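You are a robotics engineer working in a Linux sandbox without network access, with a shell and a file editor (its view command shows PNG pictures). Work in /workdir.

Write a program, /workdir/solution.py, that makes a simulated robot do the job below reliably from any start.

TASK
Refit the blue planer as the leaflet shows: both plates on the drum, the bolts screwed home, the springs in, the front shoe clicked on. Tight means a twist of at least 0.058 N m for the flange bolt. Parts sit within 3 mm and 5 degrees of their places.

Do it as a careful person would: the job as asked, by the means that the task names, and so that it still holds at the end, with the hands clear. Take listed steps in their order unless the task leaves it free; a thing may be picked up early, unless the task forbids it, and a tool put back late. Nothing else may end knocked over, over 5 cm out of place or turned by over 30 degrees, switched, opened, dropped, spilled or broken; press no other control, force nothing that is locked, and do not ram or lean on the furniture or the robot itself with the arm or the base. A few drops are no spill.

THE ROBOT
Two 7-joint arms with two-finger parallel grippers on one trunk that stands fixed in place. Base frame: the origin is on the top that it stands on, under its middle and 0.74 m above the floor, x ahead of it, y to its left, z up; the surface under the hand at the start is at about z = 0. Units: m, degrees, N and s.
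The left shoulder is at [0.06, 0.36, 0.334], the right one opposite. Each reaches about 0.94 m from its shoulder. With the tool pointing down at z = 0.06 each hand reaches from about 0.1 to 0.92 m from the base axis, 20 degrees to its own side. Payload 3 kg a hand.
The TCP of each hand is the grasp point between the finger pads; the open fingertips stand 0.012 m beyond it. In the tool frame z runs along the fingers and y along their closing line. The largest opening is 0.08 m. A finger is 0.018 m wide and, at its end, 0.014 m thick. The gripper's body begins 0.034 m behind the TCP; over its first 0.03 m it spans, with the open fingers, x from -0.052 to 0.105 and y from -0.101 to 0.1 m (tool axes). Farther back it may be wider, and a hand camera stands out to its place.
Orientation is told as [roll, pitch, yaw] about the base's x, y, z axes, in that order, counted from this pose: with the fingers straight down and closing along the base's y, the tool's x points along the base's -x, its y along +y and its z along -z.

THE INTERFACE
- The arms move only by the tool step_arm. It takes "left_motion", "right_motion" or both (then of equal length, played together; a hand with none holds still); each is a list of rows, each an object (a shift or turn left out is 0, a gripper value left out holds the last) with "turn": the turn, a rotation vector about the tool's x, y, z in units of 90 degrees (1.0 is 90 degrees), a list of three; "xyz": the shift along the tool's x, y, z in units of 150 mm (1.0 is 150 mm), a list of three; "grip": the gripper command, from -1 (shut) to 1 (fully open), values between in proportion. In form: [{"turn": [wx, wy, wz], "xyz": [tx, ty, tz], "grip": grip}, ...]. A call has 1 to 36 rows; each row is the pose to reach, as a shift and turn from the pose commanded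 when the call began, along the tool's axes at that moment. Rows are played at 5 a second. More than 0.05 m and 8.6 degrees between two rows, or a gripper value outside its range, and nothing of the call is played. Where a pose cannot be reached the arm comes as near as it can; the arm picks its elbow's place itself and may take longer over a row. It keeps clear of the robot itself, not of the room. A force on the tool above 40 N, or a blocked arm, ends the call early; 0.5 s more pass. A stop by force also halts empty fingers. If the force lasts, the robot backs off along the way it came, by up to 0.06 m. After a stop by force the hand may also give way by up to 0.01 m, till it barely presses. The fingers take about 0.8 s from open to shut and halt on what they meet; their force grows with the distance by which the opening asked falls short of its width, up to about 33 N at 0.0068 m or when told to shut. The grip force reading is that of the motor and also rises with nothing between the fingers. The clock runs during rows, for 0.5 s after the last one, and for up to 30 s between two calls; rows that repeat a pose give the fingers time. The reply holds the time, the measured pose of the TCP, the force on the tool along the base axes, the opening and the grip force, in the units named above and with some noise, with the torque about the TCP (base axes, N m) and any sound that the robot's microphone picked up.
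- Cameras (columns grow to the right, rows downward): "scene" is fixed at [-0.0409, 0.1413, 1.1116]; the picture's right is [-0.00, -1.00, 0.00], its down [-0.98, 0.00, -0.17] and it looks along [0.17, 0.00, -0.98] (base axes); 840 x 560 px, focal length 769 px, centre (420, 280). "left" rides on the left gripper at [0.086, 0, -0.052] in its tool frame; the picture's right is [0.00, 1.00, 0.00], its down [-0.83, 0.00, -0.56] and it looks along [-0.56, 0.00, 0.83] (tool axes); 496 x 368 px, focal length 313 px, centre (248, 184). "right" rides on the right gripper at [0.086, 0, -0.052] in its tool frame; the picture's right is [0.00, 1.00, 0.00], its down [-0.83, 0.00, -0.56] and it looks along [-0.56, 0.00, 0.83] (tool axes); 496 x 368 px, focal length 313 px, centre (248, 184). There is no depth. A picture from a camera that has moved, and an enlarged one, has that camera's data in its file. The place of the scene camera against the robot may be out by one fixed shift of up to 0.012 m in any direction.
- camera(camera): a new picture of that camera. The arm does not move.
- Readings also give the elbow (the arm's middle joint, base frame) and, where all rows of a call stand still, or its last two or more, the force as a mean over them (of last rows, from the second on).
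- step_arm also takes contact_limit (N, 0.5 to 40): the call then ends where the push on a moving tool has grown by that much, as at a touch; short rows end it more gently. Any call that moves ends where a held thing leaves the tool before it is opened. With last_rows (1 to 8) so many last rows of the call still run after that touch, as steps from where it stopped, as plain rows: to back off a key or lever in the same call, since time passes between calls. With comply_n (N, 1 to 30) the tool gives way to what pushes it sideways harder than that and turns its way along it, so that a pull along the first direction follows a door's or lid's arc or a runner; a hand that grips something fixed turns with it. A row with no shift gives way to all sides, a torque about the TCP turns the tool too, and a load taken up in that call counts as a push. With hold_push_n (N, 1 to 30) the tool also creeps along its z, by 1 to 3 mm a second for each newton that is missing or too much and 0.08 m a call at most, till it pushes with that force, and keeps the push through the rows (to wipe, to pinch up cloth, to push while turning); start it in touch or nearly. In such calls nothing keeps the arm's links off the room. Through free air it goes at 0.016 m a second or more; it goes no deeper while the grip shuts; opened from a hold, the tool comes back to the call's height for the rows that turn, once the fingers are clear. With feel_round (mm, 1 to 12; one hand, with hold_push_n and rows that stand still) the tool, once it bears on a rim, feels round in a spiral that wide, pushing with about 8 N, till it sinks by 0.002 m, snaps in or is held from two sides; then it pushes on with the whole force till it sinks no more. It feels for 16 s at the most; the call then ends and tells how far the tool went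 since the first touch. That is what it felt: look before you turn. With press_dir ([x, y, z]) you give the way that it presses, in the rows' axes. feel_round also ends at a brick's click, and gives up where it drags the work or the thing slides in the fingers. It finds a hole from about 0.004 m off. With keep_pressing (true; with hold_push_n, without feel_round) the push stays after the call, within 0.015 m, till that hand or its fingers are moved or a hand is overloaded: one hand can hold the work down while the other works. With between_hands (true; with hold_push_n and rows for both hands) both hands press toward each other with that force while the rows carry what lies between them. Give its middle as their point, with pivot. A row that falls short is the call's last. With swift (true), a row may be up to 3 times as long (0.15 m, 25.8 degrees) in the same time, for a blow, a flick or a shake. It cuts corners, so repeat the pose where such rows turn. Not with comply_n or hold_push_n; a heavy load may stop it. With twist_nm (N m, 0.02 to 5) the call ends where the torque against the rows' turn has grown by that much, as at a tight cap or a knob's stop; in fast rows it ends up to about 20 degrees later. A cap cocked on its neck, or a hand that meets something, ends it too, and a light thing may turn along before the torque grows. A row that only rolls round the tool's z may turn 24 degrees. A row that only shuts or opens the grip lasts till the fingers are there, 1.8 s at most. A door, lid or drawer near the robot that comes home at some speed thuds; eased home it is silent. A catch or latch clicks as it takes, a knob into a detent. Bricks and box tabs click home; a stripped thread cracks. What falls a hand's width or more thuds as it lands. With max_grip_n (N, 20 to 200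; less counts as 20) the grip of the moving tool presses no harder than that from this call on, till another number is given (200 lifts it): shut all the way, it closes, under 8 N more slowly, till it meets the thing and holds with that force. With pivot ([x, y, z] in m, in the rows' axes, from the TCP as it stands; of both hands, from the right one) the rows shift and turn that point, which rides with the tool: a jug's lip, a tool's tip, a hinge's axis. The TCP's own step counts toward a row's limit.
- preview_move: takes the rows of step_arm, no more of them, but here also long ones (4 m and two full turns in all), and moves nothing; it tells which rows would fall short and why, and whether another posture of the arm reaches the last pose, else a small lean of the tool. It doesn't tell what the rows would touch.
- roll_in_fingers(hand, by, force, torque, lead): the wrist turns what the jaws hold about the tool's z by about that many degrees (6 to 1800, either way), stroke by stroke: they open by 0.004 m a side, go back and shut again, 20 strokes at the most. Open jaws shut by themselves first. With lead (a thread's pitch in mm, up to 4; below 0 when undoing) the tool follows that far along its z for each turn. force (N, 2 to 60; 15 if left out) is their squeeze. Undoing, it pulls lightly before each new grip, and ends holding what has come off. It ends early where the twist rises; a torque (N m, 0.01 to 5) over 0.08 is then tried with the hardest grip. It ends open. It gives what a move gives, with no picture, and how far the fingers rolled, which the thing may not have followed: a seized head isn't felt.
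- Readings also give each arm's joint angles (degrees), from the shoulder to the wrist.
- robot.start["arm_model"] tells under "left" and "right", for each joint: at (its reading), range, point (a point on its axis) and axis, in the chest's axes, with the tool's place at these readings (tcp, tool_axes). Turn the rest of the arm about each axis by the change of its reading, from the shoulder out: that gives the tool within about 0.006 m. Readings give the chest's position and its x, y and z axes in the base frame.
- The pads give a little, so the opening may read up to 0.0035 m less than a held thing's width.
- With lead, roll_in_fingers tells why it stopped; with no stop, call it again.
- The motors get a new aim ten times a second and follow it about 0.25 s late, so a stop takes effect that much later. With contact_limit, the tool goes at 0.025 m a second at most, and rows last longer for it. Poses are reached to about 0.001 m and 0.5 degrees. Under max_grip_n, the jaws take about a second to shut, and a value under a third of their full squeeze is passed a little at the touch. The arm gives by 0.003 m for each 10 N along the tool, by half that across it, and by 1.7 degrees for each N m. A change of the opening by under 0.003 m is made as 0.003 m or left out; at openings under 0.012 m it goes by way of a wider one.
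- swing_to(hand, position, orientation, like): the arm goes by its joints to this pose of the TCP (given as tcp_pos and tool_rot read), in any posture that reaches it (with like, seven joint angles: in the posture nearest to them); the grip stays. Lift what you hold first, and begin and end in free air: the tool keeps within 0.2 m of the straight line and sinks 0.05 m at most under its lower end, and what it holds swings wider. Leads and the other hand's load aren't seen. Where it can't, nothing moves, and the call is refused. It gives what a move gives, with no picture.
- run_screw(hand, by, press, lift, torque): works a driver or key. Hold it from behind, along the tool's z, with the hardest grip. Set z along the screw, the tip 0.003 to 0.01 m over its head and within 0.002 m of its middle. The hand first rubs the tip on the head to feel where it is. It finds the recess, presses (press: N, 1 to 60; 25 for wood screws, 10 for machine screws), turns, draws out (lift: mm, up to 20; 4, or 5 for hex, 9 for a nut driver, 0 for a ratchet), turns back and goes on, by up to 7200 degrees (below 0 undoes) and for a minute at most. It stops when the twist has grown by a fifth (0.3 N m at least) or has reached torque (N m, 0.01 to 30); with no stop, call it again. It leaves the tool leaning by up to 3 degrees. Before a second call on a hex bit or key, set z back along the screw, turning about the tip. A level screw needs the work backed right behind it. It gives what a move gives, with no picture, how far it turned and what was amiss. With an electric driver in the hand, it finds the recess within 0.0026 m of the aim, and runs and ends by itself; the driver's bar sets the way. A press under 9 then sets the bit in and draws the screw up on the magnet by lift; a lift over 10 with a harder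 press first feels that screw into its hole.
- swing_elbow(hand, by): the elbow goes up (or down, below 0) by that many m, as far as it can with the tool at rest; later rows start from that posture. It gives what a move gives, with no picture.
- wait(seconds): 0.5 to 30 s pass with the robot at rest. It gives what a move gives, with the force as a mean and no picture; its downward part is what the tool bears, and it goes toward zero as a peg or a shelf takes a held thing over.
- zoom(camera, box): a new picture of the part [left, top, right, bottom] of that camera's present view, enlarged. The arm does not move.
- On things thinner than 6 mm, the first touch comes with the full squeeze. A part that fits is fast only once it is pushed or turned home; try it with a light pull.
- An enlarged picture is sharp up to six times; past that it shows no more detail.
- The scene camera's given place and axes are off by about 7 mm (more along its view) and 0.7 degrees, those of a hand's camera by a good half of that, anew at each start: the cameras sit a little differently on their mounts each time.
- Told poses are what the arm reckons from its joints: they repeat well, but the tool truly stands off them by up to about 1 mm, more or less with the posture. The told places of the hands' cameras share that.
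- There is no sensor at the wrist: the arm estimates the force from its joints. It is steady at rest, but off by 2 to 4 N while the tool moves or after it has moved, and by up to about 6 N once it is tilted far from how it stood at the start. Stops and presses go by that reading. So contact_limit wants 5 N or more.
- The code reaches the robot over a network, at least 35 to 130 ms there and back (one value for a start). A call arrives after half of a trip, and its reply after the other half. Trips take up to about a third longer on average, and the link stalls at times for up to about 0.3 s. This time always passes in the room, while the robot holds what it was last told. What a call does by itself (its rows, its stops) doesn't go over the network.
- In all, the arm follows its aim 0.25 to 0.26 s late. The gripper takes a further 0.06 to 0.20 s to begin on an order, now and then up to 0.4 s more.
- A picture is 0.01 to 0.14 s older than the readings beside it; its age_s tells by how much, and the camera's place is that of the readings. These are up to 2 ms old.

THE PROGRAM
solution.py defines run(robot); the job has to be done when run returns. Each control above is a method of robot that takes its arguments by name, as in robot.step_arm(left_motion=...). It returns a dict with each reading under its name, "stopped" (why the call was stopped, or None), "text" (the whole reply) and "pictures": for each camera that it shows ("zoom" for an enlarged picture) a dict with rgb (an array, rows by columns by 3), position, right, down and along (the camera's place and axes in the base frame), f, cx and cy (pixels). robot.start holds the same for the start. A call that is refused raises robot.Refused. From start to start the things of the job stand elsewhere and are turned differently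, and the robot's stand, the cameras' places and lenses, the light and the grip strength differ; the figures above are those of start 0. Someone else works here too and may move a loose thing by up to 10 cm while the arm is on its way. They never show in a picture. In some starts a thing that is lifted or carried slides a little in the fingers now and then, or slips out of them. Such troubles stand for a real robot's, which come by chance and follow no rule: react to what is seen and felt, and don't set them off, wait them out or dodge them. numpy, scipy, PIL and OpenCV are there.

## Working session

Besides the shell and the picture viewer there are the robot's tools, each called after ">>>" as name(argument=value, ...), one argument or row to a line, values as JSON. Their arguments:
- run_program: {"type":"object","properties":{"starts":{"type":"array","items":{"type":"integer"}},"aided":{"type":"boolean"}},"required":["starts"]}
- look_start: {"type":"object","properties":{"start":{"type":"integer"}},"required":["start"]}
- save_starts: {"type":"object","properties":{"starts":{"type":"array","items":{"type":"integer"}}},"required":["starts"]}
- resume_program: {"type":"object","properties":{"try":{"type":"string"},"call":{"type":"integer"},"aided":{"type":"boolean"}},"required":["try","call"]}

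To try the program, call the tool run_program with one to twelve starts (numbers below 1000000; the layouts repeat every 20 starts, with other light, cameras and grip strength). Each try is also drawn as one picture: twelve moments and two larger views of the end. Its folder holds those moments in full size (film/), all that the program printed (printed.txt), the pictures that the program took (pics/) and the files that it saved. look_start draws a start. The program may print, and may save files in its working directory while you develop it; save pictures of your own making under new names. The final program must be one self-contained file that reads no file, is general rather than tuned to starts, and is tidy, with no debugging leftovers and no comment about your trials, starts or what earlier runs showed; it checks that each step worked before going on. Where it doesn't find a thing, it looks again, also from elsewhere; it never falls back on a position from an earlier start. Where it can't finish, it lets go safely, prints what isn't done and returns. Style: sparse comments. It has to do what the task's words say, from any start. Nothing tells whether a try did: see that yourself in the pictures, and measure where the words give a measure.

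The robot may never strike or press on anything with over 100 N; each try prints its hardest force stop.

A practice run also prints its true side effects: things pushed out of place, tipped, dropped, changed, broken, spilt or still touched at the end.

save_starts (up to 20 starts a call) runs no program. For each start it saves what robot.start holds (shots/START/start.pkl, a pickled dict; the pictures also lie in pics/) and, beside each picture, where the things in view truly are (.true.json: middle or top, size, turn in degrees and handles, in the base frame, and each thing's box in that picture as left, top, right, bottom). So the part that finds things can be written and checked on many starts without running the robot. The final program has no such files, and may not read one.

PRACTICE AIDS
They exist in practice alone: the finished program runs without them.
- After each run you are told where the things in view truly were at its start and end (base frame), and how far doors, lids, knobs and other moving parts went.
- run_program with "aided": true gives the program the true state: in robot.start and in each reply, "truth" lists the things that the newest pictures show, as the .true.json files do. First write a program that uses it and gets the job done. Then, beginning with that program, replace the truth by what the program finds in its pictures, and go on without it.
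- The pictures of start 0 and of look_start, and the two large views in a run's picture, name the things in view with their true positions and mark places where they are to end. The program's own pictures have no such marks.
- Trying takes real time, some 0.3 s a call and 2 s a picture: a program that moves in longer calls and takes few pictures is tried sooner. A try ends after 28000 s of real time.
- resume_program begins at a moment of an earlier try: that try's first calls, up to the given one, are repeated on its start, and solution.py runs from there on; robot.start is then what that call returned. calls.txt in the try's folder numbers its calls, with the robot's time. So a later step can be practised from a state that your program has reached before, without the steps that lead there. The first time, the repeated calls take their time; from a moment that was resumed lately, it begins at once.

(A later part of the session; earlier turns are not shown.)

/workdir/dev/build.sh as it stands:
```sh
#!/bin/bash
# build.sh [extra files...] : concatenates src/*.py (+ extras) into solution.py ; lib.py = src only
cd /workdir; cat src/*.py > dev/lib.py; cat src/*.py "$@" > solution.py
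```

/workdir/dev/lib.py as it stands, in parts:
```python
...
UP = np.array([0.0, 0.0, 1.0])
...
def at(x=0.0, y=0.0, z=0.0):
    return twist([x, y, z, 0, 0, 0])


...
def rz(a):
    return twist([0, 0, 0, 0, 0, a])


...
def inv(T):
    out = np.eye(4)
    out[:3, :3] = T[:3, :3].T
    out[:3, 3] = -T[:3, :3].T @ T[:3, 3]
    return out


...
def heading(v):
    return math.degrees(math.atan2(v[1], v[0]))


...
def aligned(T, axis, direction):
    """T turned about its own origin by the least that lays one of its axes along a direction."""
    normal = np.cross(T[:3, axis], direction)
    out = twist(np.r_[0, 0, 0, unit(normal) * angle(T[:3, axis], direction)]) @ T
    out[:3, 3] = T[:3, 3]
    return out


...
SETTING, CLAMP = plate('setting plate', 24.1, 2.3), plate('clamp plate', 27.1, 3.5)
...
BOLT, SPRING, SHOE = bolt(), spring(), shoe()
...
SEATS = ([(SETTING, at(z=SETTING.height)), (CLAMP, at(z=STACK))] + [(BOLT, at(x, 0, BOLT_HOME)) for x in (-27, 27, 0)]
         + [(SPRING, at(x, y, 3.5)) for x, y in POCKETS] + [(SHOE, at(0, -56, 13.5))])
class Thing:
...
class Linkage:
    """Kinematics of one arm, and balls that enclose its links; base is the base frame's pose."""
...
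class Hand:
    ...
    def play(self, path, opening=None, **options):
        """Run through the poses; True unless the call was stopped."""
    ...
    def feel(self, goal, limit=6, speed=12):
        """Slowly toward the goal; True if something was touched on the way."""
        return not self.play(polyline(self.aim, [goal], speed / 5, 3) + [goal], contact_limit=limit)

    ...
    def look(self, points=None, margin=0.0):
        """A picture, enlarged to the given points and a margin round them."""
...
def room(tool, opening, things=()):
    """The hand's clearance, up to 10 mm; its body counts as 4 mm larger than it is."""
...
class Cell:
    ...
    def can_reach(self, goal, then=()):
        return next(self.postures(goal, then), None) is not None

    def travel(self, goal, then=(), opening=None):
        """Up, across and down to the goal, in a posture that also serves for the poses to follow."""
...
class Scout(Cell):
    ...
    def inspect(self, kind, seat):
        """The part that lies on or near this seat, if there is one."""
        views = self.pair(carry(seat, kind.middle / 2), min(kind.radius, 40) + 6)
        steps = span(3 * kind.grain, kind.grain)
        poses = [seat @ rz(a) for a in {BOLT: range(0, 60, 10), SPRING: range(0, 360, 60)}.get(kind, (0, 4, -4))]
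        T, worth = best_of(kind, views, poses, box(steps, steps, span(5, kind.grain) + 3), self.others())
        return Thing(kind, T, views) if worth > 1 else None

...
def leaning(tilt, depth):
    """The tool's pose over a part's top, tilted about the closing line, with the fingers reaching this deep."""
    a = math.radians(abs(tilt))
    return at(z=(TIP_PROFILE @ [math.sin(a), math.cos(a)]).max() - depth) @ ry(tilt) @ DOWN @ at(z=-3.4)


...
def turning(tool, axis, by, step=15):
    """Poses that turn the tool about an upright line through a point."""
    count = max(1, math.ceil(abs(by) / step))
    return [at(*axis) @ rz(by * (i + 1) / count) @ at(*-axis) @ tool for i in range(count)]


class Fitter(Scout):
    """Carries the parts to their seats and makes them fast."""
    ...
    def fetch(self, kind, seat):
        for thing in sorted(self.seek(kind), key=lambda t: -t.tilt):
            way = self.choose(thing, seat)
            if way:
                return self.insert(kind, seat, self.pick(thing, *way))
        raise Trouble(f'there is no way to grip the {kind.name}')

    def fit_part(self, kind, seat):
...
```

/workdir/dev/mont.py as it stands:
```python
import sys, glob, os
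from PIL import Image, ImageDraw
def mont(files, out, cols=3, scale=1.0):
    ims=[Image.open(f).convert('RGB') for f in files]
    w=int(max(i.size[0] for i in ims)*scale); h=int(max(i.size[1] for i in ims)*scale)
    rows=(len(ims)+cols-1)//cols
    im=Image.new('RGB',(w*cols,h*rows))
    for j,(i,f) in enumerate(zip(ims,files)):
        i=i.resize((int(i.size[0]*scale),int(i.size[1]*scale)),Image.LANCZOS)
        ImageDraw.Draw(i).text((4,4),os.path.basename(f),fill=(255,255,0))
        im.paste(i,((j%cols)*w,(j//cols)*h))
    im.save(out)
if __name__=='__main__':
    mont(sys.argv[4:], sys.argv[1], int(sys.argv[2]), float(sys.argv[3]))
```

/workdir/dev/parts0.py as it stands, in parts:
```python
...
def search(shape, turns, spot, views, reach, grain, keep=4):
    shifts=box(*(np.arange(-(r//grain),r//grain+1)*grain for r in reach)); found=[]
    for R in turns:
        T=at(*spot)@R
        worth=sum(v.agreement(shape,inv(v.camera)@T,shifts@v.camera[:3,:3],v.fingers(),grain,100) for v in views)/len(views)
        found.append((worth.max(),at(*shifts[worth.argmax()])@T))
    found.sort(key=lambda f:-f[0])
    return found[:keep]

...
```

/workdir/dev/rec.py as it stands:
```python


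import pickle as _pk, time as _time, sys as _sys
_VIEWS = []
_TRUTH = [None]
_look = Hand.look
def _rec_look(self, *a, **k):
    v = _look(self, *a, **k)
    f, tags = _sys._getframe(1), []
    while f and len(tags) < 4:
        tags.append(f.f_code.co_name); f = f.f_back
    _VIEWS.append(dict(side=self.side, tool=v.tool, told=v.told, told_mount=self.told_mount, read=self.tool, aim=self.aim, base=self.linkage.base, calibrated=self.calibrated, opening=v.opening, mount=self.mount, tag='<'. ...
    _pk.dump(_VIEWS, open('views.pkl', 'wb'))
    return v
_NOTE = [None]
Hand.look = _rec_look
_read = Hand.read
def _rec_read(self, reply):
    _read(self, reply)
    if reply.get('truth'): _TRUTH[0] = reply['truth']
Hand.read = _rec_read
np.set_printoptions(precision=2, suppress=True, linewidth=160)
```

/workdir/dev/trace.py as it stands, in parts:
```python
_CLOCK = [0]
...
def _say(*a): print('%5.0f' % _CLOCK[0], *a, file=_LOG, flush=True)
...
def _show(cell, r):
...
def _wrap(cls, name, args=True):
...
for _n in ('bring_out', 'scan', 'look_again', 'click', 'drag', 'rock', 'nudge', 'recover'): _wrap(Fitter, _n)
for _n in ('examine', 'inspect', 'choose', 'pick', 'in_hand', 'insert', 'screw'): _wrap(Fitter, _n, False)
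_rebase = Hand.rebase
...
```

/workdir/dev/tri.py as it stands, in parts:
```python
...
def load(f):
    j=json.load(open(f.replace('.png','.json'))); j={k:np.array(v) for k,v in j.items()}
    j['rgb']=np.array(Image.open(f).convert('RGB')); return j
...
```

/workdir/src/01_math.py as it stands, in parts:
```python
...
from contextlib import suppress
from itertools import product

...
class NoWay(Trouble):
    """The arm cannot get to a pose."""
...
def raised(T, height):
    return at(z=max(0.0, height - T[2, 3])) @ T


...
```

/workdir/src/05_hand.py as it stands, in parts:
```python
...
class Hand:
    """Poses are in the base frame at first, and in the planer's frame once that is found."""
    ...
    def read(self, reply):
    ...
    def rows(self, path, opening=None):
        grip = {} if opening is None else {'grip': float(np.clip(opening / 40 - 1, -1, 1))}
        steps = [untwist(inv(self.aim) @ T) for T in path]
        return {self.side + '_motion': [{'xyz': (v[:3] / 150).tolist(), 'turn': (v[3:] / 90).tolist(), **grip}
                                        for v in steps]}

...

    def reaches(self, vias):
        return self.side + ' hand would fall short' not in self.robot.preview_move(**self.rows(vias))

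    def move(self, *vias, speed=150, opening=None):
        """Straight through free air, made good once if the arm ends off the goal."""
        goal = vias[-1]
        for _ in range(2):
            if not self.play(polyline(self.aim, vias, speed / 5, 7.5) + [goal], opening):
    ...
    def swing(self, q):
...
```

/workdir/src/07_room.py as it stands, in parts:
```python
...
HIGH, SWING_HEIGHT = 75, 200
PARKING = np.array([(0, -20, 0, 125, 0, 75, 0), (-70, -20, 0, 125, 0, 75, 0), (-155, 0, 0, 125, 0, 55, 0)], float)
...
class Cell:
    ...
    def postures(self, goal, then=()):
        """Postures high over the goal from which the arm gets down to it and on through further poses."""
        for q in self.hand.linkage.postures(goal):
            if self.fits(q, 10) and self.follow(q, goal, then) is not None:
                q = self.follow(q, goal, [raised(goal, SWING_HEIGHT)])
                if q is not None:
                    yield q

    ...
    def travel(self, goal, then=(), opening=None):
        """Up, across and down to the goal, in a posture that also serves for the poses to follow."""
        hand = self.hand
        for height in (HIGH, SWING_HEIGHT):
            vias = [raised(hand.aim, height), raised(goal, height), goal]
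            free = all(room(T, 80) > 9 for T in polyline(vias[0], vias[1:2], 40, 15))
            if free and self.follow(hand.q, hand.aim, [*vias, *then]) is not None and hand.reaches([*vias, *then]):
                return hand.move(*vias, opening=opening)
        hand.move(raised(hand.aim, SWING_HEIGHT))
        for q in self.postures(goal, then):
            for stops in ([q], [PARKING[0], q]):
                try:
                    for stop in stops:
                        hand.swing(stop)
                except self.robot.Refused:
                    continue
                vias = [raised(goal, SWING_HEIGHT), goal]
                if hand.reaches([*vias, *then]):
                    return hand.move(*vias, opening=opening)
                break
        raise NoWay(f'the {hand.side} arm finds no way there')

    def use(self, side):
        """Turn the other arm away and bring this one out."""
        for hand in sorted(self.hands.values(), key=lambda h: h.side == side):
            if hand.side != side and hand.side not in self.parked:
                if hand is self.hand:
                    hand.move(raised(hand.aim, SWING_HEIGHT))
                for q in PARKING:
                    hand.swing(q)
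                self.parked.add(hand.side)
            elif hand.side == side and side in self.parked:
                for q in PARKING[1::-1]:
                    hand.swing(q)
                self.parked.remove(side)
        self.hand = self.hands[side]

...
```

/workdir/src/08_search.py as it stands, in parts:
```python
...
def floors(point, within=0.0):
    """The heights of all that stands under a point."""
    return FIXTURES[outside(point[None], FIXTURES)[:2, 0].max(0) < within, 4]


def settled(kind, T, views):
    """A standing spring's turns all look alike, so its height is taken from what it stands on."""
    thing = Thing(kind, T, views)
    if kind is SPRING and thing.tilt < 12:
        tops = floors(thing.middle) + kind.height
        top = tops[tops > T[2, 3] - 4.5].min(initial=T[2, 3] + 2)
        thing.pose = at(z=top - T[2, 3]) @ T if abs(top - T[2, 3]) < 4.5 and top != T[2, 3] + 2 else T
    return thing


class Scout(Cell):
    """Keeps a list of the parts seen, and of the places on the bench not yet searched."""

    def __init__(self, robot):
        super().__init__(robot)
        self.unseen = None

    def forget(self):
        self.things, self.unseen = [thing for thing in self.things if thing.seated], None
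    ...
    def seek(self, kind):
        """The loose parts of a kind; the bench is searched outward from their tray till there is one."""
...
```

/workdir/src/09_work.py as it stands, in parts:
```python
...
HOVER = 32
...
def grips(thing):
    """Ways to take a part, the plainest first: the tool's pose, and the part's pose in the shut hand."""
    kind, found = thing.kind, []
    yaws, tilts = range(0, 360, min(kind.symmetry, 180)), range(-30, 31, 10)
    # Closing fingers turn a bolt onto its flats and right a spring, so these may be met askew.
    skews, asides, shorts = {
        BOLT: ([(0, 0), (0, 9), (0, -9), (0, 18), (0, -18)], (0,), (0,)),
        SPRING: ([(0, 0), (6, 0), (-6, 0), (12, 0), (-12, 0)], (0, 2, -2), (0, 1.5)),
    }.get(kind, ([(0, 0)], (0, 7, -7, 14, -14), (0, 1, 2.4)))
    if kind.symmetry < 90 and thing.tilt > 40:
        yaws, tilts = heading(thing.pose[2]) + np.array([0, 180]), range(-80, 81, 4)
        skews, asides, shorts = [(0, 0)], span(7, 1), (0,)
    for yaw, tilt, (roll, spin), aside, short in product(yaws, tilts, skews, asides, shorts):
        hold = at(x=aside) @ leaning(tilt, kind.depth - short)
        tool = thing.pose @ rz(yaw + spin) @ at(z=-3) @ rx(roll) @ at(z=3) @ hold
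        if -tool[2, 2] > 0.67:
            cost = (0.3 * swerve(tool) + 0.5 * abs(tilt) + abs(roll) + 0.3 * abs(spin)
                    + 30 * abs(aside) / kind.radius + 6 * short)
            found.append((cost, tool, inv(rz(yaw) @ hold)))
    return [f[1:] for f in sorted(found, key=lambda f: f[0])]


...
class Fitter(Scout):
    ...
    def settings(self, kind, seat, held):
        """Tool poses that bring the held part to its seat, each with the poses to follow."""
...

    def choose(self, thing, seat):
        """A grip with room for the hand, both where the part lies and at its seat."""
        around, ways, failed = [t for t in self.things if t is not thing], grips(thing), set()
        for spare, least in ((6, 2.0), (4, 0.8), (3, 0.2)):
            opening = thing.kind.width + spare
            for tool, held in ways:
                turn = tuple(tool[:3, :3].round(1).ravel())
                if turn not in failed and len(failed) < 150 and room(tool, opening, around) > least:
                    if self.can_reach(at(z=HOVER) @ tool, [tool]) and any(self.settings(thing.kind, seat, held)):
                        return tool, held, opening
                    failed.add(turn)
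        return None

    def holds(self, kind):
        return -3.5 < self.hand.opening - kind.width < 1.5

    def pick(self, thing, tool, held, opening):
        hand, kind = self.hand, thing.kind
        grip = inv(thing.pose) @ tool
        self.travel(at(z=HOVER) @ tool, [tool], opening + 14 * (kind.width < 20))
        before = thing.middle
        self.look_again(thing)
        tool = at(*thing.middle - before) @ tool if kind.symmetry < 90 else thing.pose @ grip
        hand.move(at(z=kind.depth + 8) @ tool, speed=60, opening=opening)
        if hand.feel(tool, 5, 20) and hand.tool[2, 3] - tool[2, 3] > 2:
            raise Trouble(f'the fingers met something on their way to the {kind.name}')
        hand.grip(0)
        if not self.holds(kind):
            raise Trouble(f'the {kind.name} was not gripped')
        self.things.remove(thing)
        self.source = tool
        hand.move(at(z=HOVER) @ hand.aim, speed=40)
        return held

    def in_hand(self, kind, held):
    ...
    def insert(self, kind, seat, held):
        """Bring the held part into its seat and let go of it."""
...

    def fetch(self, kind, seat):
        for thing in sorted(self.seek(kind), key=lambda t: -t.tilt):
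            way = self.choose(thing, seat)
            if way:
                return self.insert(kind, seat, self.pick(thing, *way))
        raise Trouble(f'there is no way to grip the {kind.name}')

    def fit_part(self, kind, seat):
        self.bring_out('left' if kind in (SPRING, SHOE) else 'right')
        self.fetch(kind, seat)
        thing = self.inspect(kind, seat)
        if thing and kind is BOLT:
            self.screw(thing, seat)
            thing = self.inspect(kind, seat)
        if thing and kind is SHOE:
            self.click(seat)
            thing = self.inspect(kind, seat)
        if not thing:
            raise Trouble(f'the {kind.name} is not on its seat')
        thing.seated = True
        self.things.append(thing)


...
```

View /workdir/view/a.png

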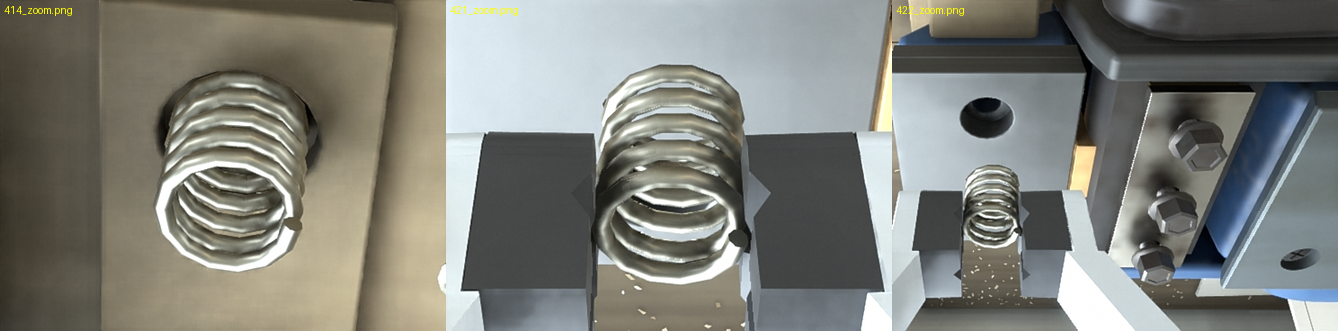

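```bash
cd /workdir && cat >> dev/trace.py <<'E'
_SNAPS = []
def _snap(cell, tag):
    hands = {s: {k: v for k, v in vars(h).items() if k not in ('robot', 'linkage')} | {'linkage': dict(vars(h.linkage))} for s, h in cell.hands.items()}
    things = [(t.kind.name, t.pose, t.seated) for t in cell.things]
    _SNAPS.append(dict(tag=tag, clock=_CLOCK[0], hands=hands, things=things, parked=set(cell.parked), side=cell.hand and cell.hand.side))
    _pk.dump(_SNAPS, open('snaps.pkl', 'wb'))
def _snapped(name):
    f = getattr(Fitter, name, None)
    if f is None: return
    def g(self, *a, **k):
        if self.hand: self.hand.read(self.robot.wait(seconds=0.5)); _snap(self, name + ' ' + _show(self, a))
        return f(self, *a, **k)
    setattr(Fitter, name, g)
for _n in ('fetch', 'screw'): _snapped(_n)
def _restore(robot, s):
    kinds = {k.name: k for k in (SETTING, CLAMP, BOLT, SPRING, SHOE)}
    init = Hand.__init__
    def fake(self, robot, side):
        vars(self).update(s['hands'][side]); self.robot = robot
        self.linkage = Linkage.__new__(Linkage); vars(self.linkage).update(s['hands'][side]['linkage'])
    Hand.__init__ = fake
    c = Fitter(robot); Hand.__init__ = init
    c.parked, c.hand = s['parked'], c.hands[s['side']]
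    for n, T, seated in s['things']:
        c.things.append(Thing(kinds[n], T)); c.things[-1].seated = seated
    return c
E
cat > dev/snap.py <<'E'
# snap.py RUNDIR [index] : list snapshots, or write dev/state.py for resume
import sys, pickle, base64
d = sys.argv[1]; S = pickle.load(open(d + '/snaps.pkl', 'rb'))
calls = [l.split() for l in open(d + '/calls.txt')]
def num(s): return min((c for c in calls if c[3] == 'wait'), key=lambda c: abs(float(c[1]) - s['clock']))[0]
if len(sys.argv) < 3:
    for i, s in enumerate(S): print(i, 'call', num(s), s['tag'][:90])
else:
    s = S[int(sys.argv[2])]
    open('/workdir/dev/state.py', 'w').write("import base64 as _b64\n_STATE = _pk.loads(_b64.b64decode(%r))\n" % base64.b64encode(pickle.dumps(s)))
    print('call', num(s), s['tag'][:90])
E
python3 - <<'E'
p='/workdir/src/05_hand.py'; s=open(p).read()
s=s.replace('''    def reaches(self, vias):
        return self.side + ' hand would fall short' not in self.robot.preview_move(**self.rows(vias))
''','''    def reaches(self, vias):
        return self.side + ' hand would fall short' not in self.robot.preview_move(**self.rows(vias))

    def has_posture(self, goal):
        reply = self.robot.preview_move(**self.rows([goal]))
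        return self.side + ' hand would fall short' not in reply or 'another posture' in reply['text']
''')
open(p,'w').write(s)
p='/workdir/src/07_room.py'; s=open(p).read()
a=s.index("        hand.move(raised(hand.aim, SWING_HEIGHT))\n        for q in self.postures(goal, then):"); b=s.index("    def use(self")
s=s[:a]+'''        high = raised(goal, SWING_HEIGHT)
        if all(hand.has_posture(T) for T in (goal, high)):
            hand.move(raised(hand.aim, SWING_HEIGHT))
            for q, stops in product(islice(self.postures(goal, then), 2), ([], [PARKING[0]])):
                with suppress(self.robot.Refused):
                    for stop in (*stops, q):
                        hand.swing(stop)
                    if hand.reaches([high, goal, *then]):
                        return hand.move(high, goal, opening=opening)
        raise NoWay(f'the {hand.side} arm finds no way there')

'''+s[b:]
open(p,'w').write(s)
p='/workdir/src/01_math.py'; s=open(p).read()
s=s.replace("from itertools import product","from itertools import islice, product")
open(p,'w').write(s)
E
cat > dev/x2.py <<'E'
def run(robot):
    c = Fitter(robot)
    for kind, seat in SEATS[:2]: c.fit_part(kind, seat)
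    for kind, seat in SEATS[2:5]:
        c.fetch(kind, seat); t = c.inspect(kind, seat); t.seated = True; c.things.append(t)
    c.hand.read(robot.wait(seconds=0.5)); _snap(c, 'bolts in')
E
dev/build.sh dev/rec.py dev/trace.py dev/x2.py
```

```text
(no output)
```

>>> run_program(
  starts=[14],
  aided=true,
)

```text
start 14: the program crashed; ended at 197 s after 131 calls; force stops 0; side effects: refit bolt1 is still touched; picture: runs/031_start14/film.png
truly, at the start (base frame, m): setting plate middle [0.144, 0.15, 0.021], turned -90.0 degrees; drum clamp plate middle [0.144, 0.098, 0.022], turned -90.0 degrees; shoe spring middle [0.125, -0.121, 0.014], turned -90.0 degrees; shoe spring middle [0.163, -0.121, 0.014], turned -90.0 degrees; flange bolt middle [0.131, 0.055, 0.022], turned -90.0 degrees; flange bolt middle [0.161, 0.055, 0.022], turned -90.0 degrees; flange bolt middle [0.146, 0.031, 0.022], turned -90.0 degrees; front shoe middle [0.144, -0.179, 0.025], turned -90.0 degrees; planer leaflet middle [0.508, 0.275, 0.133], turned -87.0 degrees
truly, at the end (base frame, m): flange bolt middle [0.131, 0.055, 0.022], turned -90.0 degrees; flange bolt middle [0.161, 0.055, 0.022], turned -90.0 degrees; flange bolt middle [0.146, 0.031, 0.022], turned -90.0 degrees; front shoe middle [0.144, -0.179, 0.025], turned -90.0 degrees; planer leaflet middle [0.508, 0.275, 0.133], turned -87.0 degrees
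Traceback (most recent call last):
  File "solution.py", line 1436, in run
    c.fetch(kind, seat); t = c.inspect(kind, seat); t.seated = True; c.things.append(t)
    ~~~~~~~^^^^^^^^^^^^
  File "solution.py", line 1417, in g
    return f(self, *a, **k)
  File "solution.py", line 1285, in fetch
    return self.insert(kind, seat, self.pick(thing, *way))
                                   ~~~~~~~~~^^^^^^^^^^^^^
  File "solution.py", line 1366, in g
    try: r = f(self, *a, **k)
             ~^^^^^^^^^^^^^^^
  File "solution.py", line 1188, in pick
    raise Trouble(f'the fingers met something on their way to the {kind.name}')
<run_path>.Trouble: the fingers met something on their way to the bolt
```

```bash
cd /workdir && grep -c swing runs/031_start14/trace.txt; grep -E "scan|inspect" runs/031_start14/trace.txt | cut -c1-150; python3 dev/snap.py runs/031_start14
```

```text
8
  122 scan ([-133.  185. -140.]) -> None  [18s] 
  158 inspect  -> setting plate@[-0.2  0.3  1.2] yaw 1 tilt 0 err [-0.3  0.7 -0. ] tilt 0 [1.39] [0s] 
  188 inspect  -> clamp plate@[-0.3  0.2  4.5] yaw -0 tilt 0 err [-0.4  0.7  0.2] tilt 0 [1.41] [0s] 
0 call 22 fetch (setting plate, [0.  0.  2.3 0.  0.  0. ])
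1 call 102 fetch (clamp plate, [0.  0.  5.8 0.  0.  0. ])
2 call 126 fetch (bolt, [-27.    0.   12.8   0.    0.    0. ])
```

```bash
cd /workdir && tail -8 runs/031_start14/trace.txt | cut -c1-250;  python3 dev/mont.py view/a.png 3 0.9 $(ls runs/031_start14/pics/*.png | tail -1) $(ls runs/031_start14/film/*.png | tail -2)
```

```text
  177    rebase [-0.07  0.18 -0.08]
  180    stop: stopped in row 7 (right hand): the force on the tool changed by as much as was asked; the   at [-0.43 -3.33 17.3 ] F [-1.9 -0.9 -0.1] o 25.9
  183 insert  -> None  [0s] 
  188 inspect  -> clamp plate@[-0.3  0.2  4.5] yaw -0 tilt 0 err [-0.4  0.7  0.2] tilt 0 [1.41] [0s] 
  190 choose  -> ([-130.7  121.  -114.2   -0.1   -0.2   -9.1], [0.  0.  7.3 0.  0.  0. ], 13)  [1s] 
  194 look_again (bolt@[-130.6  121.2 -129.7] yaw -0 tilt 0 err [0.1 0.6 0.1] tilt 0) -> None [1.61, 1.56] [0s] 
  197    stop: stopped in row 5 (right hand): the force on the tool changed by as much as was asked; the   at [-130.4   121.65 -108.73] F [-1.5  1.9  1.5] o 13.0
  197 pick  RAISED Trouble the fingers met something on their way to the bolt []
```

View /workdir/view/a.png

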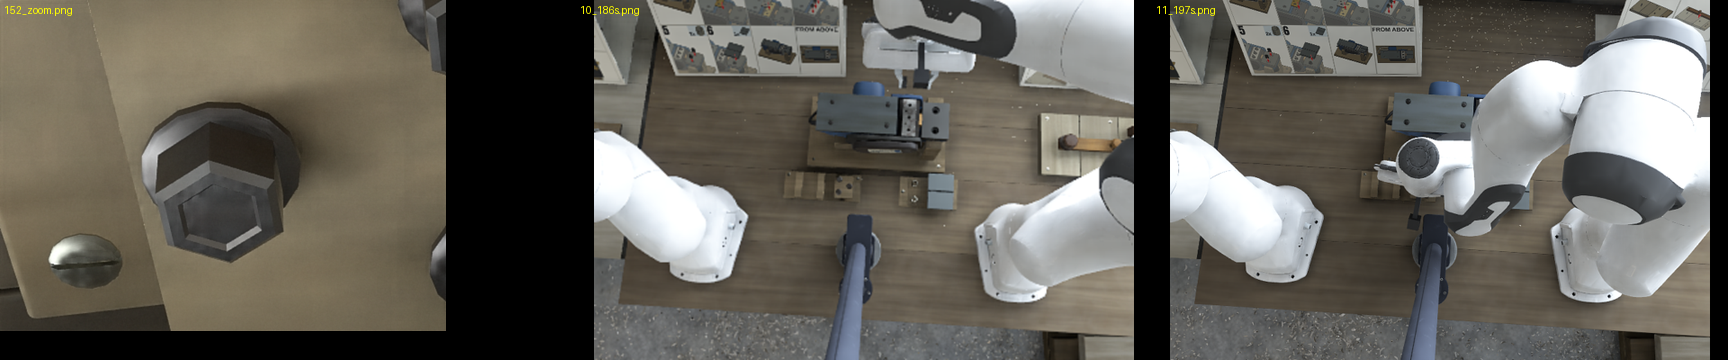

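```bash
cd /workdir && python3 - <<'E'
p='src/09_work.py'; s=open(p).read()
a=s.index("    def choose(self"); b=s.index("    def holds(")
s=s[:a]+'''    def choices(self, things, seat):
        """Grips with room for the hand, both where the part lies and at its seat; the roomiest first."""
        ways, failed = [(thing, way) for thing in things for way in grips(thing)], set()
        ways.sort(key=lambda w: w[1][0])
        for spare, least in ((7, 2.0), (5.5, 1.0), (4, 0.2)):
            for thing, (_, tool, held) in ways:
                opening, turn = thing.kind.width + spare, (id(thing), *tool[:3, :3].round(1).ravel())
                if turn in failed or room(tool, opening, [t for t in self.things if t is not thing]) < least:
                    continue
                if self.can_reach(at(z=HOVER) @ tool, [tool]) and any(self.settings(thing.kind, seat, held)):
                    yield thing, tool, held, opening
                failed.add(turn)

'''+s[b:]
s=s.replace("    return [f[1:] for f in sorted(found, key=lambda f: f[0])]","    return found")
s=s.replace('"""Ways to take a part, the plainest first: the tool\'s pose, and the part\'s pose in the shut hand."""','"""Ways to take a part: how awkward each is, the tool\'s pose, and the part\'s pose in the shut hand."""')
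a=s.index("    def fetch(self"); b=s.index("    def fit_part(")
s=s[:a]+'''    def fetch(self, kind, seat):
        for thing, tool, held, opening in islice(self.choices(self.seek(kind), seat), 12):
            try:
                self.travel(at(z=HOVER) @ tool, [tool], opening + 14 * (kind.width < 20))
            except NoWay:
                continue
            self.pick(thing, tool, opening)
            return self.insert(kind, seat, held)
        raise NoWay(f'there is no way to grip the {kind.name}')

'''+s[b:]
s=s.replace('''    def pick(self, thing, tool, held, opening):
        hand, kind = self.hand, thing.kind
        grip = inv(thing.pose) @ tool
        self.travel(at(z=HOVER) @ tool, [tool], opening + 14 * (kind.width < 20))
        before = thing.middle
''','''    def pick(self, thing, tool, opening):
        hand, kind = self.hand, thing.kind
        grip, before = inv(thing.pose) @ tool, thing.middle
''').replace('''        hand.move(at(z=HOVER) @ hand.aim, speed=40)
        return held
''','''        hand.move(at(z=HOVER) @ hand.aim, speed=40)
''')
open(p,'w').write(s)
p='src/08_search.py'; s=open(p).read()
a=s.index("def settled("); b=s.index("class Scout")
s=s[:a]+'''def settled(kind, T, views):
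    """A part that stands about upright is taken as upright; a spring's turns look alike, so the floor sets its height."""
    thing = Thing(kind, T, views)
    if thing.tilt < (8 if kind is SPRING else 2.5):
        T = aligned(T @ at(*kind.middle), 2, UP) @ at(*-kind.middle)
        rises = floors(thing.middle) + kind.height - T[2, 3]
        rises = rises[(rises > -4.5) & (rises < 2)] if kind is SPRING else ()
        thing.pose = at(z=min(rises, default=0)) @ T
    return thing


'''+s[b:]
open(p,'w').write(s)
p='dev/trace.py'; s=open(p).read()
s=s.replace("for _n in ('examine', 'inspect', 'choose', 'pick', 'in_hand', 'insert', 'screw'): _wrap(Fitter, _n, False)","for _n in ('examine', 'inspect', 'in_hand', 'insert', 'screw'): _wrap(Fitter, _n, False)\n_wrap(Fitter, 'pick')")
open(p,'w').write(s)
E
cat > dev/x2.py <<'E'
def run(robot):
    c = _restore(robot, _STATE)
    for kind, seat in SEATS[2:5]:
        c.fetch(kind, seat); t = c.inspect(kind, seat); t.seated = True; c.things.append(t)
    c.hand.read(robot.wait(seconds=0.5)); _snap(c, 'bolts in')
E
python3 dev/snap.py runs/031_start14 2; dev/build.sh dev/rec.py dev/trace.py dev/state.py dev/x2.py
```

```text
call 126 fetch (bolt, [-27.    0.   12.8   0.    0.    0. ])
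```

>>> resume_program(
  try="031_start14",
  call=126,
  aided=true,
)

```text
start 14: the program ran to its end; ended at 288 s after 77 calls; force stops 0; side effects: none; picture: runs/032_start14/film.png
truly, at the start (base frame, m): setting plate middle [0.144, 0.15, 0.021], turned -90.0 degrees; drum clamp plate middle [0.144, 0.098, 0.022], turned -90.0 degrees; shoe spring middle [0.125, -0.121, 0.014], turned -90.0 degrees; shoe spring middle [0.163, -0.121, 0.014], turned -90.0 degrees; flange bolt middle [0.131, 0.055, 0.022], turned -90.0 degrees; flange bolt middle [0.161, 0.055, 0.022], turned -90.0 degrees; flange bolt middle [0.146, 0.031, 0.022], turned -90.0 degrees; front shoe middle [0.144, -0.179, 0.025], turned -90.0 degrees; planer leaflet middle [0.508, 0.275, 0.133], turned -87.0 degrees
truly, at the end (base frame, m): setting plate middle [0.277, -0.09, 0.153], turned -89.0 degrees; drum clamp plate middle [0.277, -0.09, 0.156], turned -90.0 degrees; shoe spring middle [0.125, -0.121, 0.014], turned -90.0 degrees; shoe spring middle [0.163, -0.121, 0.014], turned -90.0 degrees; flange bolt middle [0.25, -0.09, 0.16], turned -120.0 degrees; flange bolt middle [0.304, -0.09, 0.16], turned -121.0 degrees; flange bolt middle [0.277, -0.09, 0.16], turned -118.0 degrees; front shoe middle [0.144, -0.179, 0.025], turned -90.0 degrees; pivot nut middle [0.277, -0.47, 0.049], turned -90.0 degrees
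```

```bash
cd /workdir && cat runs/032_start14/trace.txt | cut -c1-200; python3 dev/snap.py runs/032_start14
```

```text
  193    swing right [ 80. -23.  -0. 140.   0.  63.  89.]
  198 look_again (bolt@[-145.6  145.  -129.8] yaw -0 tilt 0 err [0.1 0.4 0.1] tilt 0) -> None [1.57, 1.57] [0s] 
  204 pick (bolt@[-145.6  145.  -129.8] yaw -0 tilt 0 err [-14.9  24.5   0. ] tilt 0, [-145.8  145.1 -113.8    0.    -0.    -9. ], 17) -> None  [0s] 
  208 in_hand  -> [ 0.  -0.   7.2 -1.   0.1  0.6]  [0s] (array([ 0.05, -0.01, -0.12, -0.95,  0.09,  0.61]), 1.3839112720272944)
  208    rebase [-0.01 -0.22 -0.03]
  212    stop: stopped in row 7 (right hand): the force on the tool changed by as much as was asked; the   at [-26.93   0.46  25.27] F [0.2 0.6 1.5] o 8.8
  218 insert  -> None  [0s] 
  223 inspect  -> bolt@[-26.8   0.3   8.1] yaw 30 tilt 0 err [ 0.1  0.6 -0.1] tilt 0 [1.58] [1s] 
  229 look_again (bolt@[-115.6  145.2 -129.7] yaw -0 tilt 0 err [0.  0.4 0.1] tilt 0) -> None [1.54, 1.54] [0s] 
  235 pick (bolt@[-115.6  145.2 -129.7] yaw -0 tilt 0 err [15.  24.4  0.1] tilt 0, [-115.6  145.  -113.9   -0.1   -0.1    8.9], 17) -> None  [0s] 
  239 in_hand  -> [ 0.2 -0.   7.1  0.   0.3  0.6]  [0s] (array([ 0.17, -0.02, -0.19,  0.01,  0.32,  0.58]), 1.4537268143501645)
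  239    rebase [ 0.12 -0.13  0.  ]
  243    stop: stopped in row 7 (right hand): the force on the tool changed by as much as was asked; the   at [27.41  0.58 24.78] F [-0.5  0.9  1.5] o 9.0
  249 insert  -> None  [0s] 
  255 inspect  -> bolt@[27.2  0.5  8.4] yaw 29 tilt 0 err [0.1 0.7 0.1] tilt 0 [1.6] [1s] 
  262 look_again (bolt@[-130.9  121.4 -129.6] yaw -0 tilt 0 err [-0.1  0.5  0.2] tilt 0) -> None [1.59, 1.59] [0s] 
  268 pick (bolt@[-130.9  121.4 -129.6] yaw -0 tilt 0 err [ -0.1   0.5 -30.8] tilt 0, [-130.7  121.  -114.2   -0.1   -0.2   -9.1], 15.5) -> None  [0s] 
  271 in_hand  -> [-0.  -0.   7.3 -0.3  0.4 -0.5]  [0s] (array([-0.03, -0.02, -0.01, -0.32,  0.43, -0.46]), 1.385387549416233)
  271    rebase [-0.06  0.18 -0.01]
  275    stop: stopped in row 6 (right hand): the force on the tool changed by as much as was asked; the   at [-0.19  0.02 25.48] F [-2.5  0.6  3.4] o 9.0
  281 insert  -> None  [0s] 
  286 inspect  -> bolt@[-0.2  0.3  8.8] yaw 32 tilt 0 err [-0.3  0.6  0.5] tilt 0 [1.59] [1s] 
0 call 127 fetch (bolt, [-27.    0.   12.8   0.    0.    0. ])
1 call 155 fetch (bolt, [27.   0.  12.8  0.   0.   0. ])
2 call 179 fetch (bolt, [ 0.   0.  12.8  0.   0.   0. ])
3 call 203 bolts in
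```

```bash
cd /workdir && cat > dev/x2.py <<'E'
def run(robot):
    c = _restore(robot, _STATE); h = c.hand
    def yaw(): return heading(-h.tool[:3, 0])
    def tool(x, yaw, top): return at(x, 0, top) @ rz(yaw) @ leaning(0, BOLT.depth)
    def true():
        h.look(np.zeros(3), 40); return [(t['centre'][2], t['yaw']) for t in sorted(_TRUTH[0], key=lambda t: t['centre'][0]) if 'bolt' in t['name']]
    # built-in, single strokes
    x, top = -27, 17.2
    c.travel(tool(x, 30, top + 12), [], 15); h.feel(tool(x, 30, top))
    for k in range(33):
        t0 = _CLOCK[0]
        r = robot.roll_in_fingers(hand=h.side, by=60, force=15, torque=0.1, lead=1); h.read(r); h.aim = h.tool
        if k < 2 or r['stopped'] or abs(yaw() + 30) > 3: _say(k, 'yaw %.1f' % yaw(), h.tool[:3, 3], 'o %.1f' % h.opening, 'dt %.1f' % (_CLOCK[0] - t0), r['text'][:330].replace('\n', ' | '), true())
        if abs(yaw() + 30) > 3: break
        top = max(top - 1 / 6, 12.8)
        h.play(turning(h.aim, np.array([x, 0, 0.]), 40, 20) + [tool(x, 30, top)] * 2, 15)
    h.move(at(z=15) @ h.aim)
    # own strokes
    x, top = 27, 17.2
    c.travel(tool(x, 30, top + 12), [], 15); h.feel(tool(x, 30, top))
    for k in range(33):
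        t0 = _CLOCK[0]
        h.grip(0, 20); o, sq = h.opening, h.squeeze
        r = robot.step_arm(**h.rows([tool(x, a, top) for a in (15, 0, -15, -30, -30, -30)]), twist_nm=0.15); h.read(r); h.aim = h.tool
        _say(k, 'yaw %.1f' % yaw(), 'o %.1f %.1f' % (o, h.opening), sq, r[h.side + '_torque'], h.force, true() if k > 25 else '')
        top = max(top - 1 / 6, 12.8)
        h.grip(15)
        h.play([tool(x, a, top) for a in np.linspace(yaw(), 30, 4)[1:]] + [tool(x, 30, top)])
    h.move(at(z=15) @ h.aim)
E
python3 dev/snap.py runs/032_start14 3; dev/build.sh dev/rec.py dev/trace.py dev/state.py dev/x2.py
```

```text
call 203 bolts in
```

>>> resume_program(
  try="032_start14",
  call=203,
  aided=true,
)

```text
start 14: the program ran to its end; ended at 744 s after 209 calls; force stops 0; side effects: none; picture: runs/033_start14/film.png
truly, at the start (base frame, m): setting plate middle [0.144, 0.15, 0.021], turned -90.0 degrees; drum clamp plate middle [0.144, 0.098, 0.022], turned -90.0 degrees; shoe spring middle [0.125, -0.121, 0.014], turned -90.0 degrees; shoe spring middle [0.163, -0.121, 0.014], turned -90.0 degrees; flange bolt middle [0.131, 0.055, 0.022], turned -90.0 degrees; flange bolt middle [0.161, 0.055, 0.022], turned -90.0 degrees; flange bolt middle [0.146, 0.031, 0.022], turned -90.0 degrees; front shoe middle [0.144, -0.179, 0.025], turned -90.0 degrees; planer leaflet middle [0.508, 0.275, 0.133], turned -87.0 degrees
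truly, at the end (base frame, m): setting plate middle [0.277, -0.09, 0.153], turned -89.0 degrees; drum clamp plate middle [0.277, -0.09, 0.156], turned -90.0 degrees; shoe spring middle [0.125, -0.121, 0.014], turned -90.0 degrees; shoe spring middle [0.163, -0.121, 0.014], turned -90.0 degrees; flange bolt middle [0.25, -0.09, 0.155], turned -72.0 degrees; flange bolt middle [0.304, -0.09, 0.156], turned 179.0 degrees; flange bolt middle [0.277, -0.09, 0.16], turned -118.0 degrees; front shoe middle [0.144, -0.179, 0.025], turned -90.0 degrees; planer leaflet middle [0.508, 0.275, 0.133], turned -87.0 degrees
```

```bash
cd /workdir && cat runs/033_start14/trace.txt | cut -c1-520
```

```text
  298 0 yaw -30.2 [-26.96  -0.02  25.05] o 16.0 dt 6.2 clock: 298.5 | left_tcp_pos: [-0.4222, 0.5845, 0.2902] | left_tool_rot: [-0.1, 0.0, 155.0] | left_ft_force: [0.6, 0.7, -1.5] | left_mean force: [0.64, 0.83, -1.7] | left_torque: [-0.26, -0.09, -0.11] | left_opening: 0.0799 | left_grip_force: 0.1 | left_joint angles: [-141.0, 0.0, -14.1, 125.1, 0.1, 55.0, -0.2] | left_elbow: [-0.0151, 0.3951, 0.65 [(0.16, 179.0), (0.16, -118.0), (0.16, -121.0)]
  306 1 yaw -29.6 [-27.08   0.1   24.53] o 16.0 dt 6.2 clock: 306.2 | left_tcp_pos: [-0.4222, 0.5845, 0.2902] | left_tool_rot: [-0.1, 0.0, 155.0] | left_ft_force: [0.0, 0.9, -1.5] | left_mean force: [0.08, 1.01, -1.5] | left_torque: [-0.23, -0.19, 0.0] | left_opening: 0.0799 | left_grip_force: 0.2 | left_joint angles: [-141.0, 0.0, -14.1, 125.1, 0.1, 55.0, -0.2] | left_elbow: [-0.0151, 0.3951, 0.6503 [(0.16, 119.0), (0.16, -118.0), (0.16, -121.0)]
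  534    stop: the twist at the wrist rose to the torque asked for  at [-27.06   0.34  19.58] F [-1.   1.4  1.4] o 16.0
  534 29 yaw 17.4 [-27.06   0.34  19.58] o 16.0 dt 11.6 clock: 534.1 | left_tcp_pos: [-0.4222, 0.5845, 0.2902] | left_tool_rot: [-0.1, 0.0, 155.0] | left_ft_force: [0.4, 0.6, -1.0] | left_mean force: [0.42, 0.62, -0.89] | left_torque: [-0.08, -0.02, -0.13] | left_opening: 0.0799 | left_grip_force: 0.1 | left_joint angles: [-140.8, -0.1, -14.2, 125.1, 0.1, 55.0, -0.2] | left_elbow: [-0.0151, 0.3951, 0. [(0.155, -72.0), (0.16, -118.0), (0.16, -121.0)]
  543    stop: stopped in row 5 (right hand): the torque grew by the amount asked; the commanded pose is   at [27.09  0.04 24.49] F [-3.9 -1.3  1.7] o 9.2
  543 0 yaw -27.0 o 9.2 9.2 17.9 [-0.03, -0.33, 0.03] [-3.9 -1.3  1.7] 
  549    stop: stopped in row 4 (right hand): the torque grew by the amount asked; the commanded pose is   at [27.19  0.04 24.49] F [-0.8  0.6  1. ] o 9.2
  549 1 yaw -13.3 o 9.2 9.2 18.8 [-0.11, -0.01, 0.05] [-0.8  0.6  1. ] 
  555    stop: stopped in row 3 (right hand): the torque grew by the amount asked; the commanded pose is   at [26.99  0.04 24.29] F [-1.3  0.7 -1. ] o 10.1
  555 2 yaw -6.7 o 10.3 10.1 15.7 [-0.02, 0.06, -0.01] [-1.3  0.7 -1. ] 
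  562 3 yaw -30.0 o 10.1 10.1 16.5 [-0.44, -0.21, -0.05] [-2.4  3.7  0.9] 
  568 4 yaw -30.1 o 10.1 9.2 18.4 [0.12, 0.13, 0.06] [-1.4  0.4 -1. ] 
  573 5 yaw -30.2 o 9.2 9.2 18.5 [0.02, -0.07, -0.05] [-2.  -0.6 -0.9] 
  579 6 yaw -30.1 o 9.2 9.2 19.0 [-0.15, -0.07, 0.03] [-1.4  0.7 -1.1] 
  584    stop: stopped in row 3 (right hand): the torque grew by the amount asked; the commanded pose is   at [27.19  0.14 23.59] F [-1.   0.9  2.4] o 9.2
  584 7 yaw 14.9 o 9.2 9.2 18.3 [-0.27, -0.05, -0.12] [-1.   0.9  2.4] 
  590 8 yaw -30.2 o 10.1 9.2 18.0 [-0.12, -0.09, 0.04] [-2.1 -0.9 -0.2] 
  596    stop: stopped in row 3 (right hand): the torque grew by the amount asked; the commanded pose is   at [26.59  0.24 22.59] F [-2.3 -1.2  0.5] o 9.2
  596 9 yaw 5.3 o 9.2 9.2 18.5 [0.16, -0.15, 0.15] [-2.3 -1.2  0.5] 
  602 10 yaw -30.2 o 10.3 10.3 16.2 [-0.23, 0.06, -0.11] [-0.4  0.5 -0.7] 
  608    stop: stopped in row 4 (right hand): the torque grew by the amount asked; the commanded pose is   at [27.09  0.24 22.69] F [-1.1  1.9  1.4] o 10.4
  608 11 yaw -13.9 o 10.4 10.4 15.5 [-0.14, -0.16, 0.19] [-1.1  1.9  1.4] 
  614 12 yaw -30.3 o 9.2 9.2 18.5 [-0.13, -0.08, -0.13] [-2.1 -0.1 -0.2] 
  621 13 yaw -30.2 o 9.2 9.2 18.4 [-0.15, -0.24, -0.07] [-5.7  4.3  2.1] 
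  628 14 yaw -30.1 o 9.2 9.2 18.7 [-0.1, -0.08, 0.08] [-1.9  3.6  0.1] 
  633    stop: stopped in row 3 (right hand): the torque grew by the amount asked; the commanded pose is   at [26.89  0.14 22.49] F [-2.2 -1.1 -0.5] o 9.2
  633 15 yaw 8.4 o 9.2 9.2 17.9 [-0.01, -0.18, -0.06] [-2.2 -1.1 -0.5] 
  640 16 yaw -30.3 o 10.3 10.3 16.6 [-0.33, -0.28, 0.2] [-1.1  2.5  0.5] 
  645    stop: stopped in row 2 (right hand): the torque grew by the amount asked; the commanded pose is   at [26.69 -0.06 21.89] F [-1.8 -1.  -0.7] o 10.3
  645 17 yaw 24.7 o 10.3 10.3 15.6 [0.15, -0.16, 0.06] [-1.8 -1.  -0.7] 
  652 18 yaw -30.2 o 10.3 10.3 16.2 [-0.3, -0.08, -0.08] [-0.5  2.5  0.9] 
  657    stop: stopped in row 3 (right hand): the torque grew by the amount asked; the commanded pose is   at [27.69  0.14 21.29] F [-0.5  1.2 -1.7] o 10.3
  657 19 yaw 19.9 o 10.3 10.3 16.7 [-0.2, 0.1, -0.11] [-0.5  1.2 -1.7] 
  663 20 yaw -30.1 o 10.4 10.4 16.5 [-0.19, -0.17, -0.14] [-1.1  0.9 -0.3] 
  669    stop: stopped in row 3 (right hand): the torque grew by the amount asked; the commanded pose is   at [27.09  0.04 21.19] F [-1.4  1.2 -0.6] o 10.4
  669 21 yaw -2.8 o 10.4 10.4 16.0 [-0.26, 0.0, -0.01] [-1.4  1.2 -0.6] 
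  675 22 yaw -30.0 o 9.2 9.2 17.4 [-0.19, -0.25, 0.14] [-1.8  0.   0.6] 
  680    stop: stopped in row 2 (right hand): the torque grew by the amount asked; the commanded pose is   at [26.89  0.04 21.09] F [-3.3  0.6 -1.4] o 9.2
  680 23 yaw 22.0 o 9.2 9.2 18.5 [-0.2, -0.2, 0.03] [-3.3  0.6 -1.4] 
  687 24 yaw -30.2 o 12.8 12.8 16.0 [-0.01, -0.02, 0.11] [ 0.   0.6 -0.7] 
  695 25 yaw -29.8 o 9.2 9.2 15.9 [-0.17, -0.21, 0.09] [-5.9  3.6 -0.8] 
  701 26 yaw -30.1 o 9.2 9.2 18.9 [-0.18, -0.12, 0.08] [-1.8  0.2  0. ] [(0.155, -72.0), (0.16, -118.0), (0.157, 121.0)]
  708 27 yaw -30.2 o 9.2 9.2 14.0 [-0.11, -0.18, -0.02] [-3.9  0.2  2.4] [(0.155, -72.0), (0.16, -118.0), (0.157, 60.0)]
  714 28 yaw -29.8 o 12.8 12.8 15.9 [0.2, -0.11, 0.22] [-4.   4.9  0.8] [(0.155, -72.0), (0.16, -118.0), (0.157, 0.0)]
  721 29 yaw -30.2 o 9.2 9.2 19.1 [-0.13, 0.02, -0.09] [-5.8  5.2  1.4] [(0.155, -72.0), (0.16, -118.0), (0.156, -60.0)]
  727    stop: stopped in row 4 (right hand): the torque grew by the amount asked; the commanded pose is   at [27.41  0.01 20.5 ] F [-2.6 -0.5  0. ] o 9.2
  727 30 yaw 1.3 o 9.2 9.2 17.9 [0.02, -0.1, 0.04] [-2.6 -0.5  0. ] [(0.155, -72.0), (0.16, -118.0), (0.156, -89.0)]
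  733    stop: stopped in row 5 (right hand): the torque grew by the amount asked; the commanded pose is   at [27.06  0.   20.12] F [-1.2  1.5  1.2] o 10.4
  733 31 yaw -18.3 o 10.4 10.4 16.2 [-0.14, -0.03, -0.04] [-1.2  1.5  1.2] [(0.155, -72.0), (0.16, -118.0), (0.156, -135.0)]
  740 32 yaw -30.0 o 10.1 9.2 16.0 [0.18, 0.1, -0.12] [-1.5 -1.5  1.8] [(0.155, -72.0), (0.16, -118.0), (0.156, 179.0)]
```

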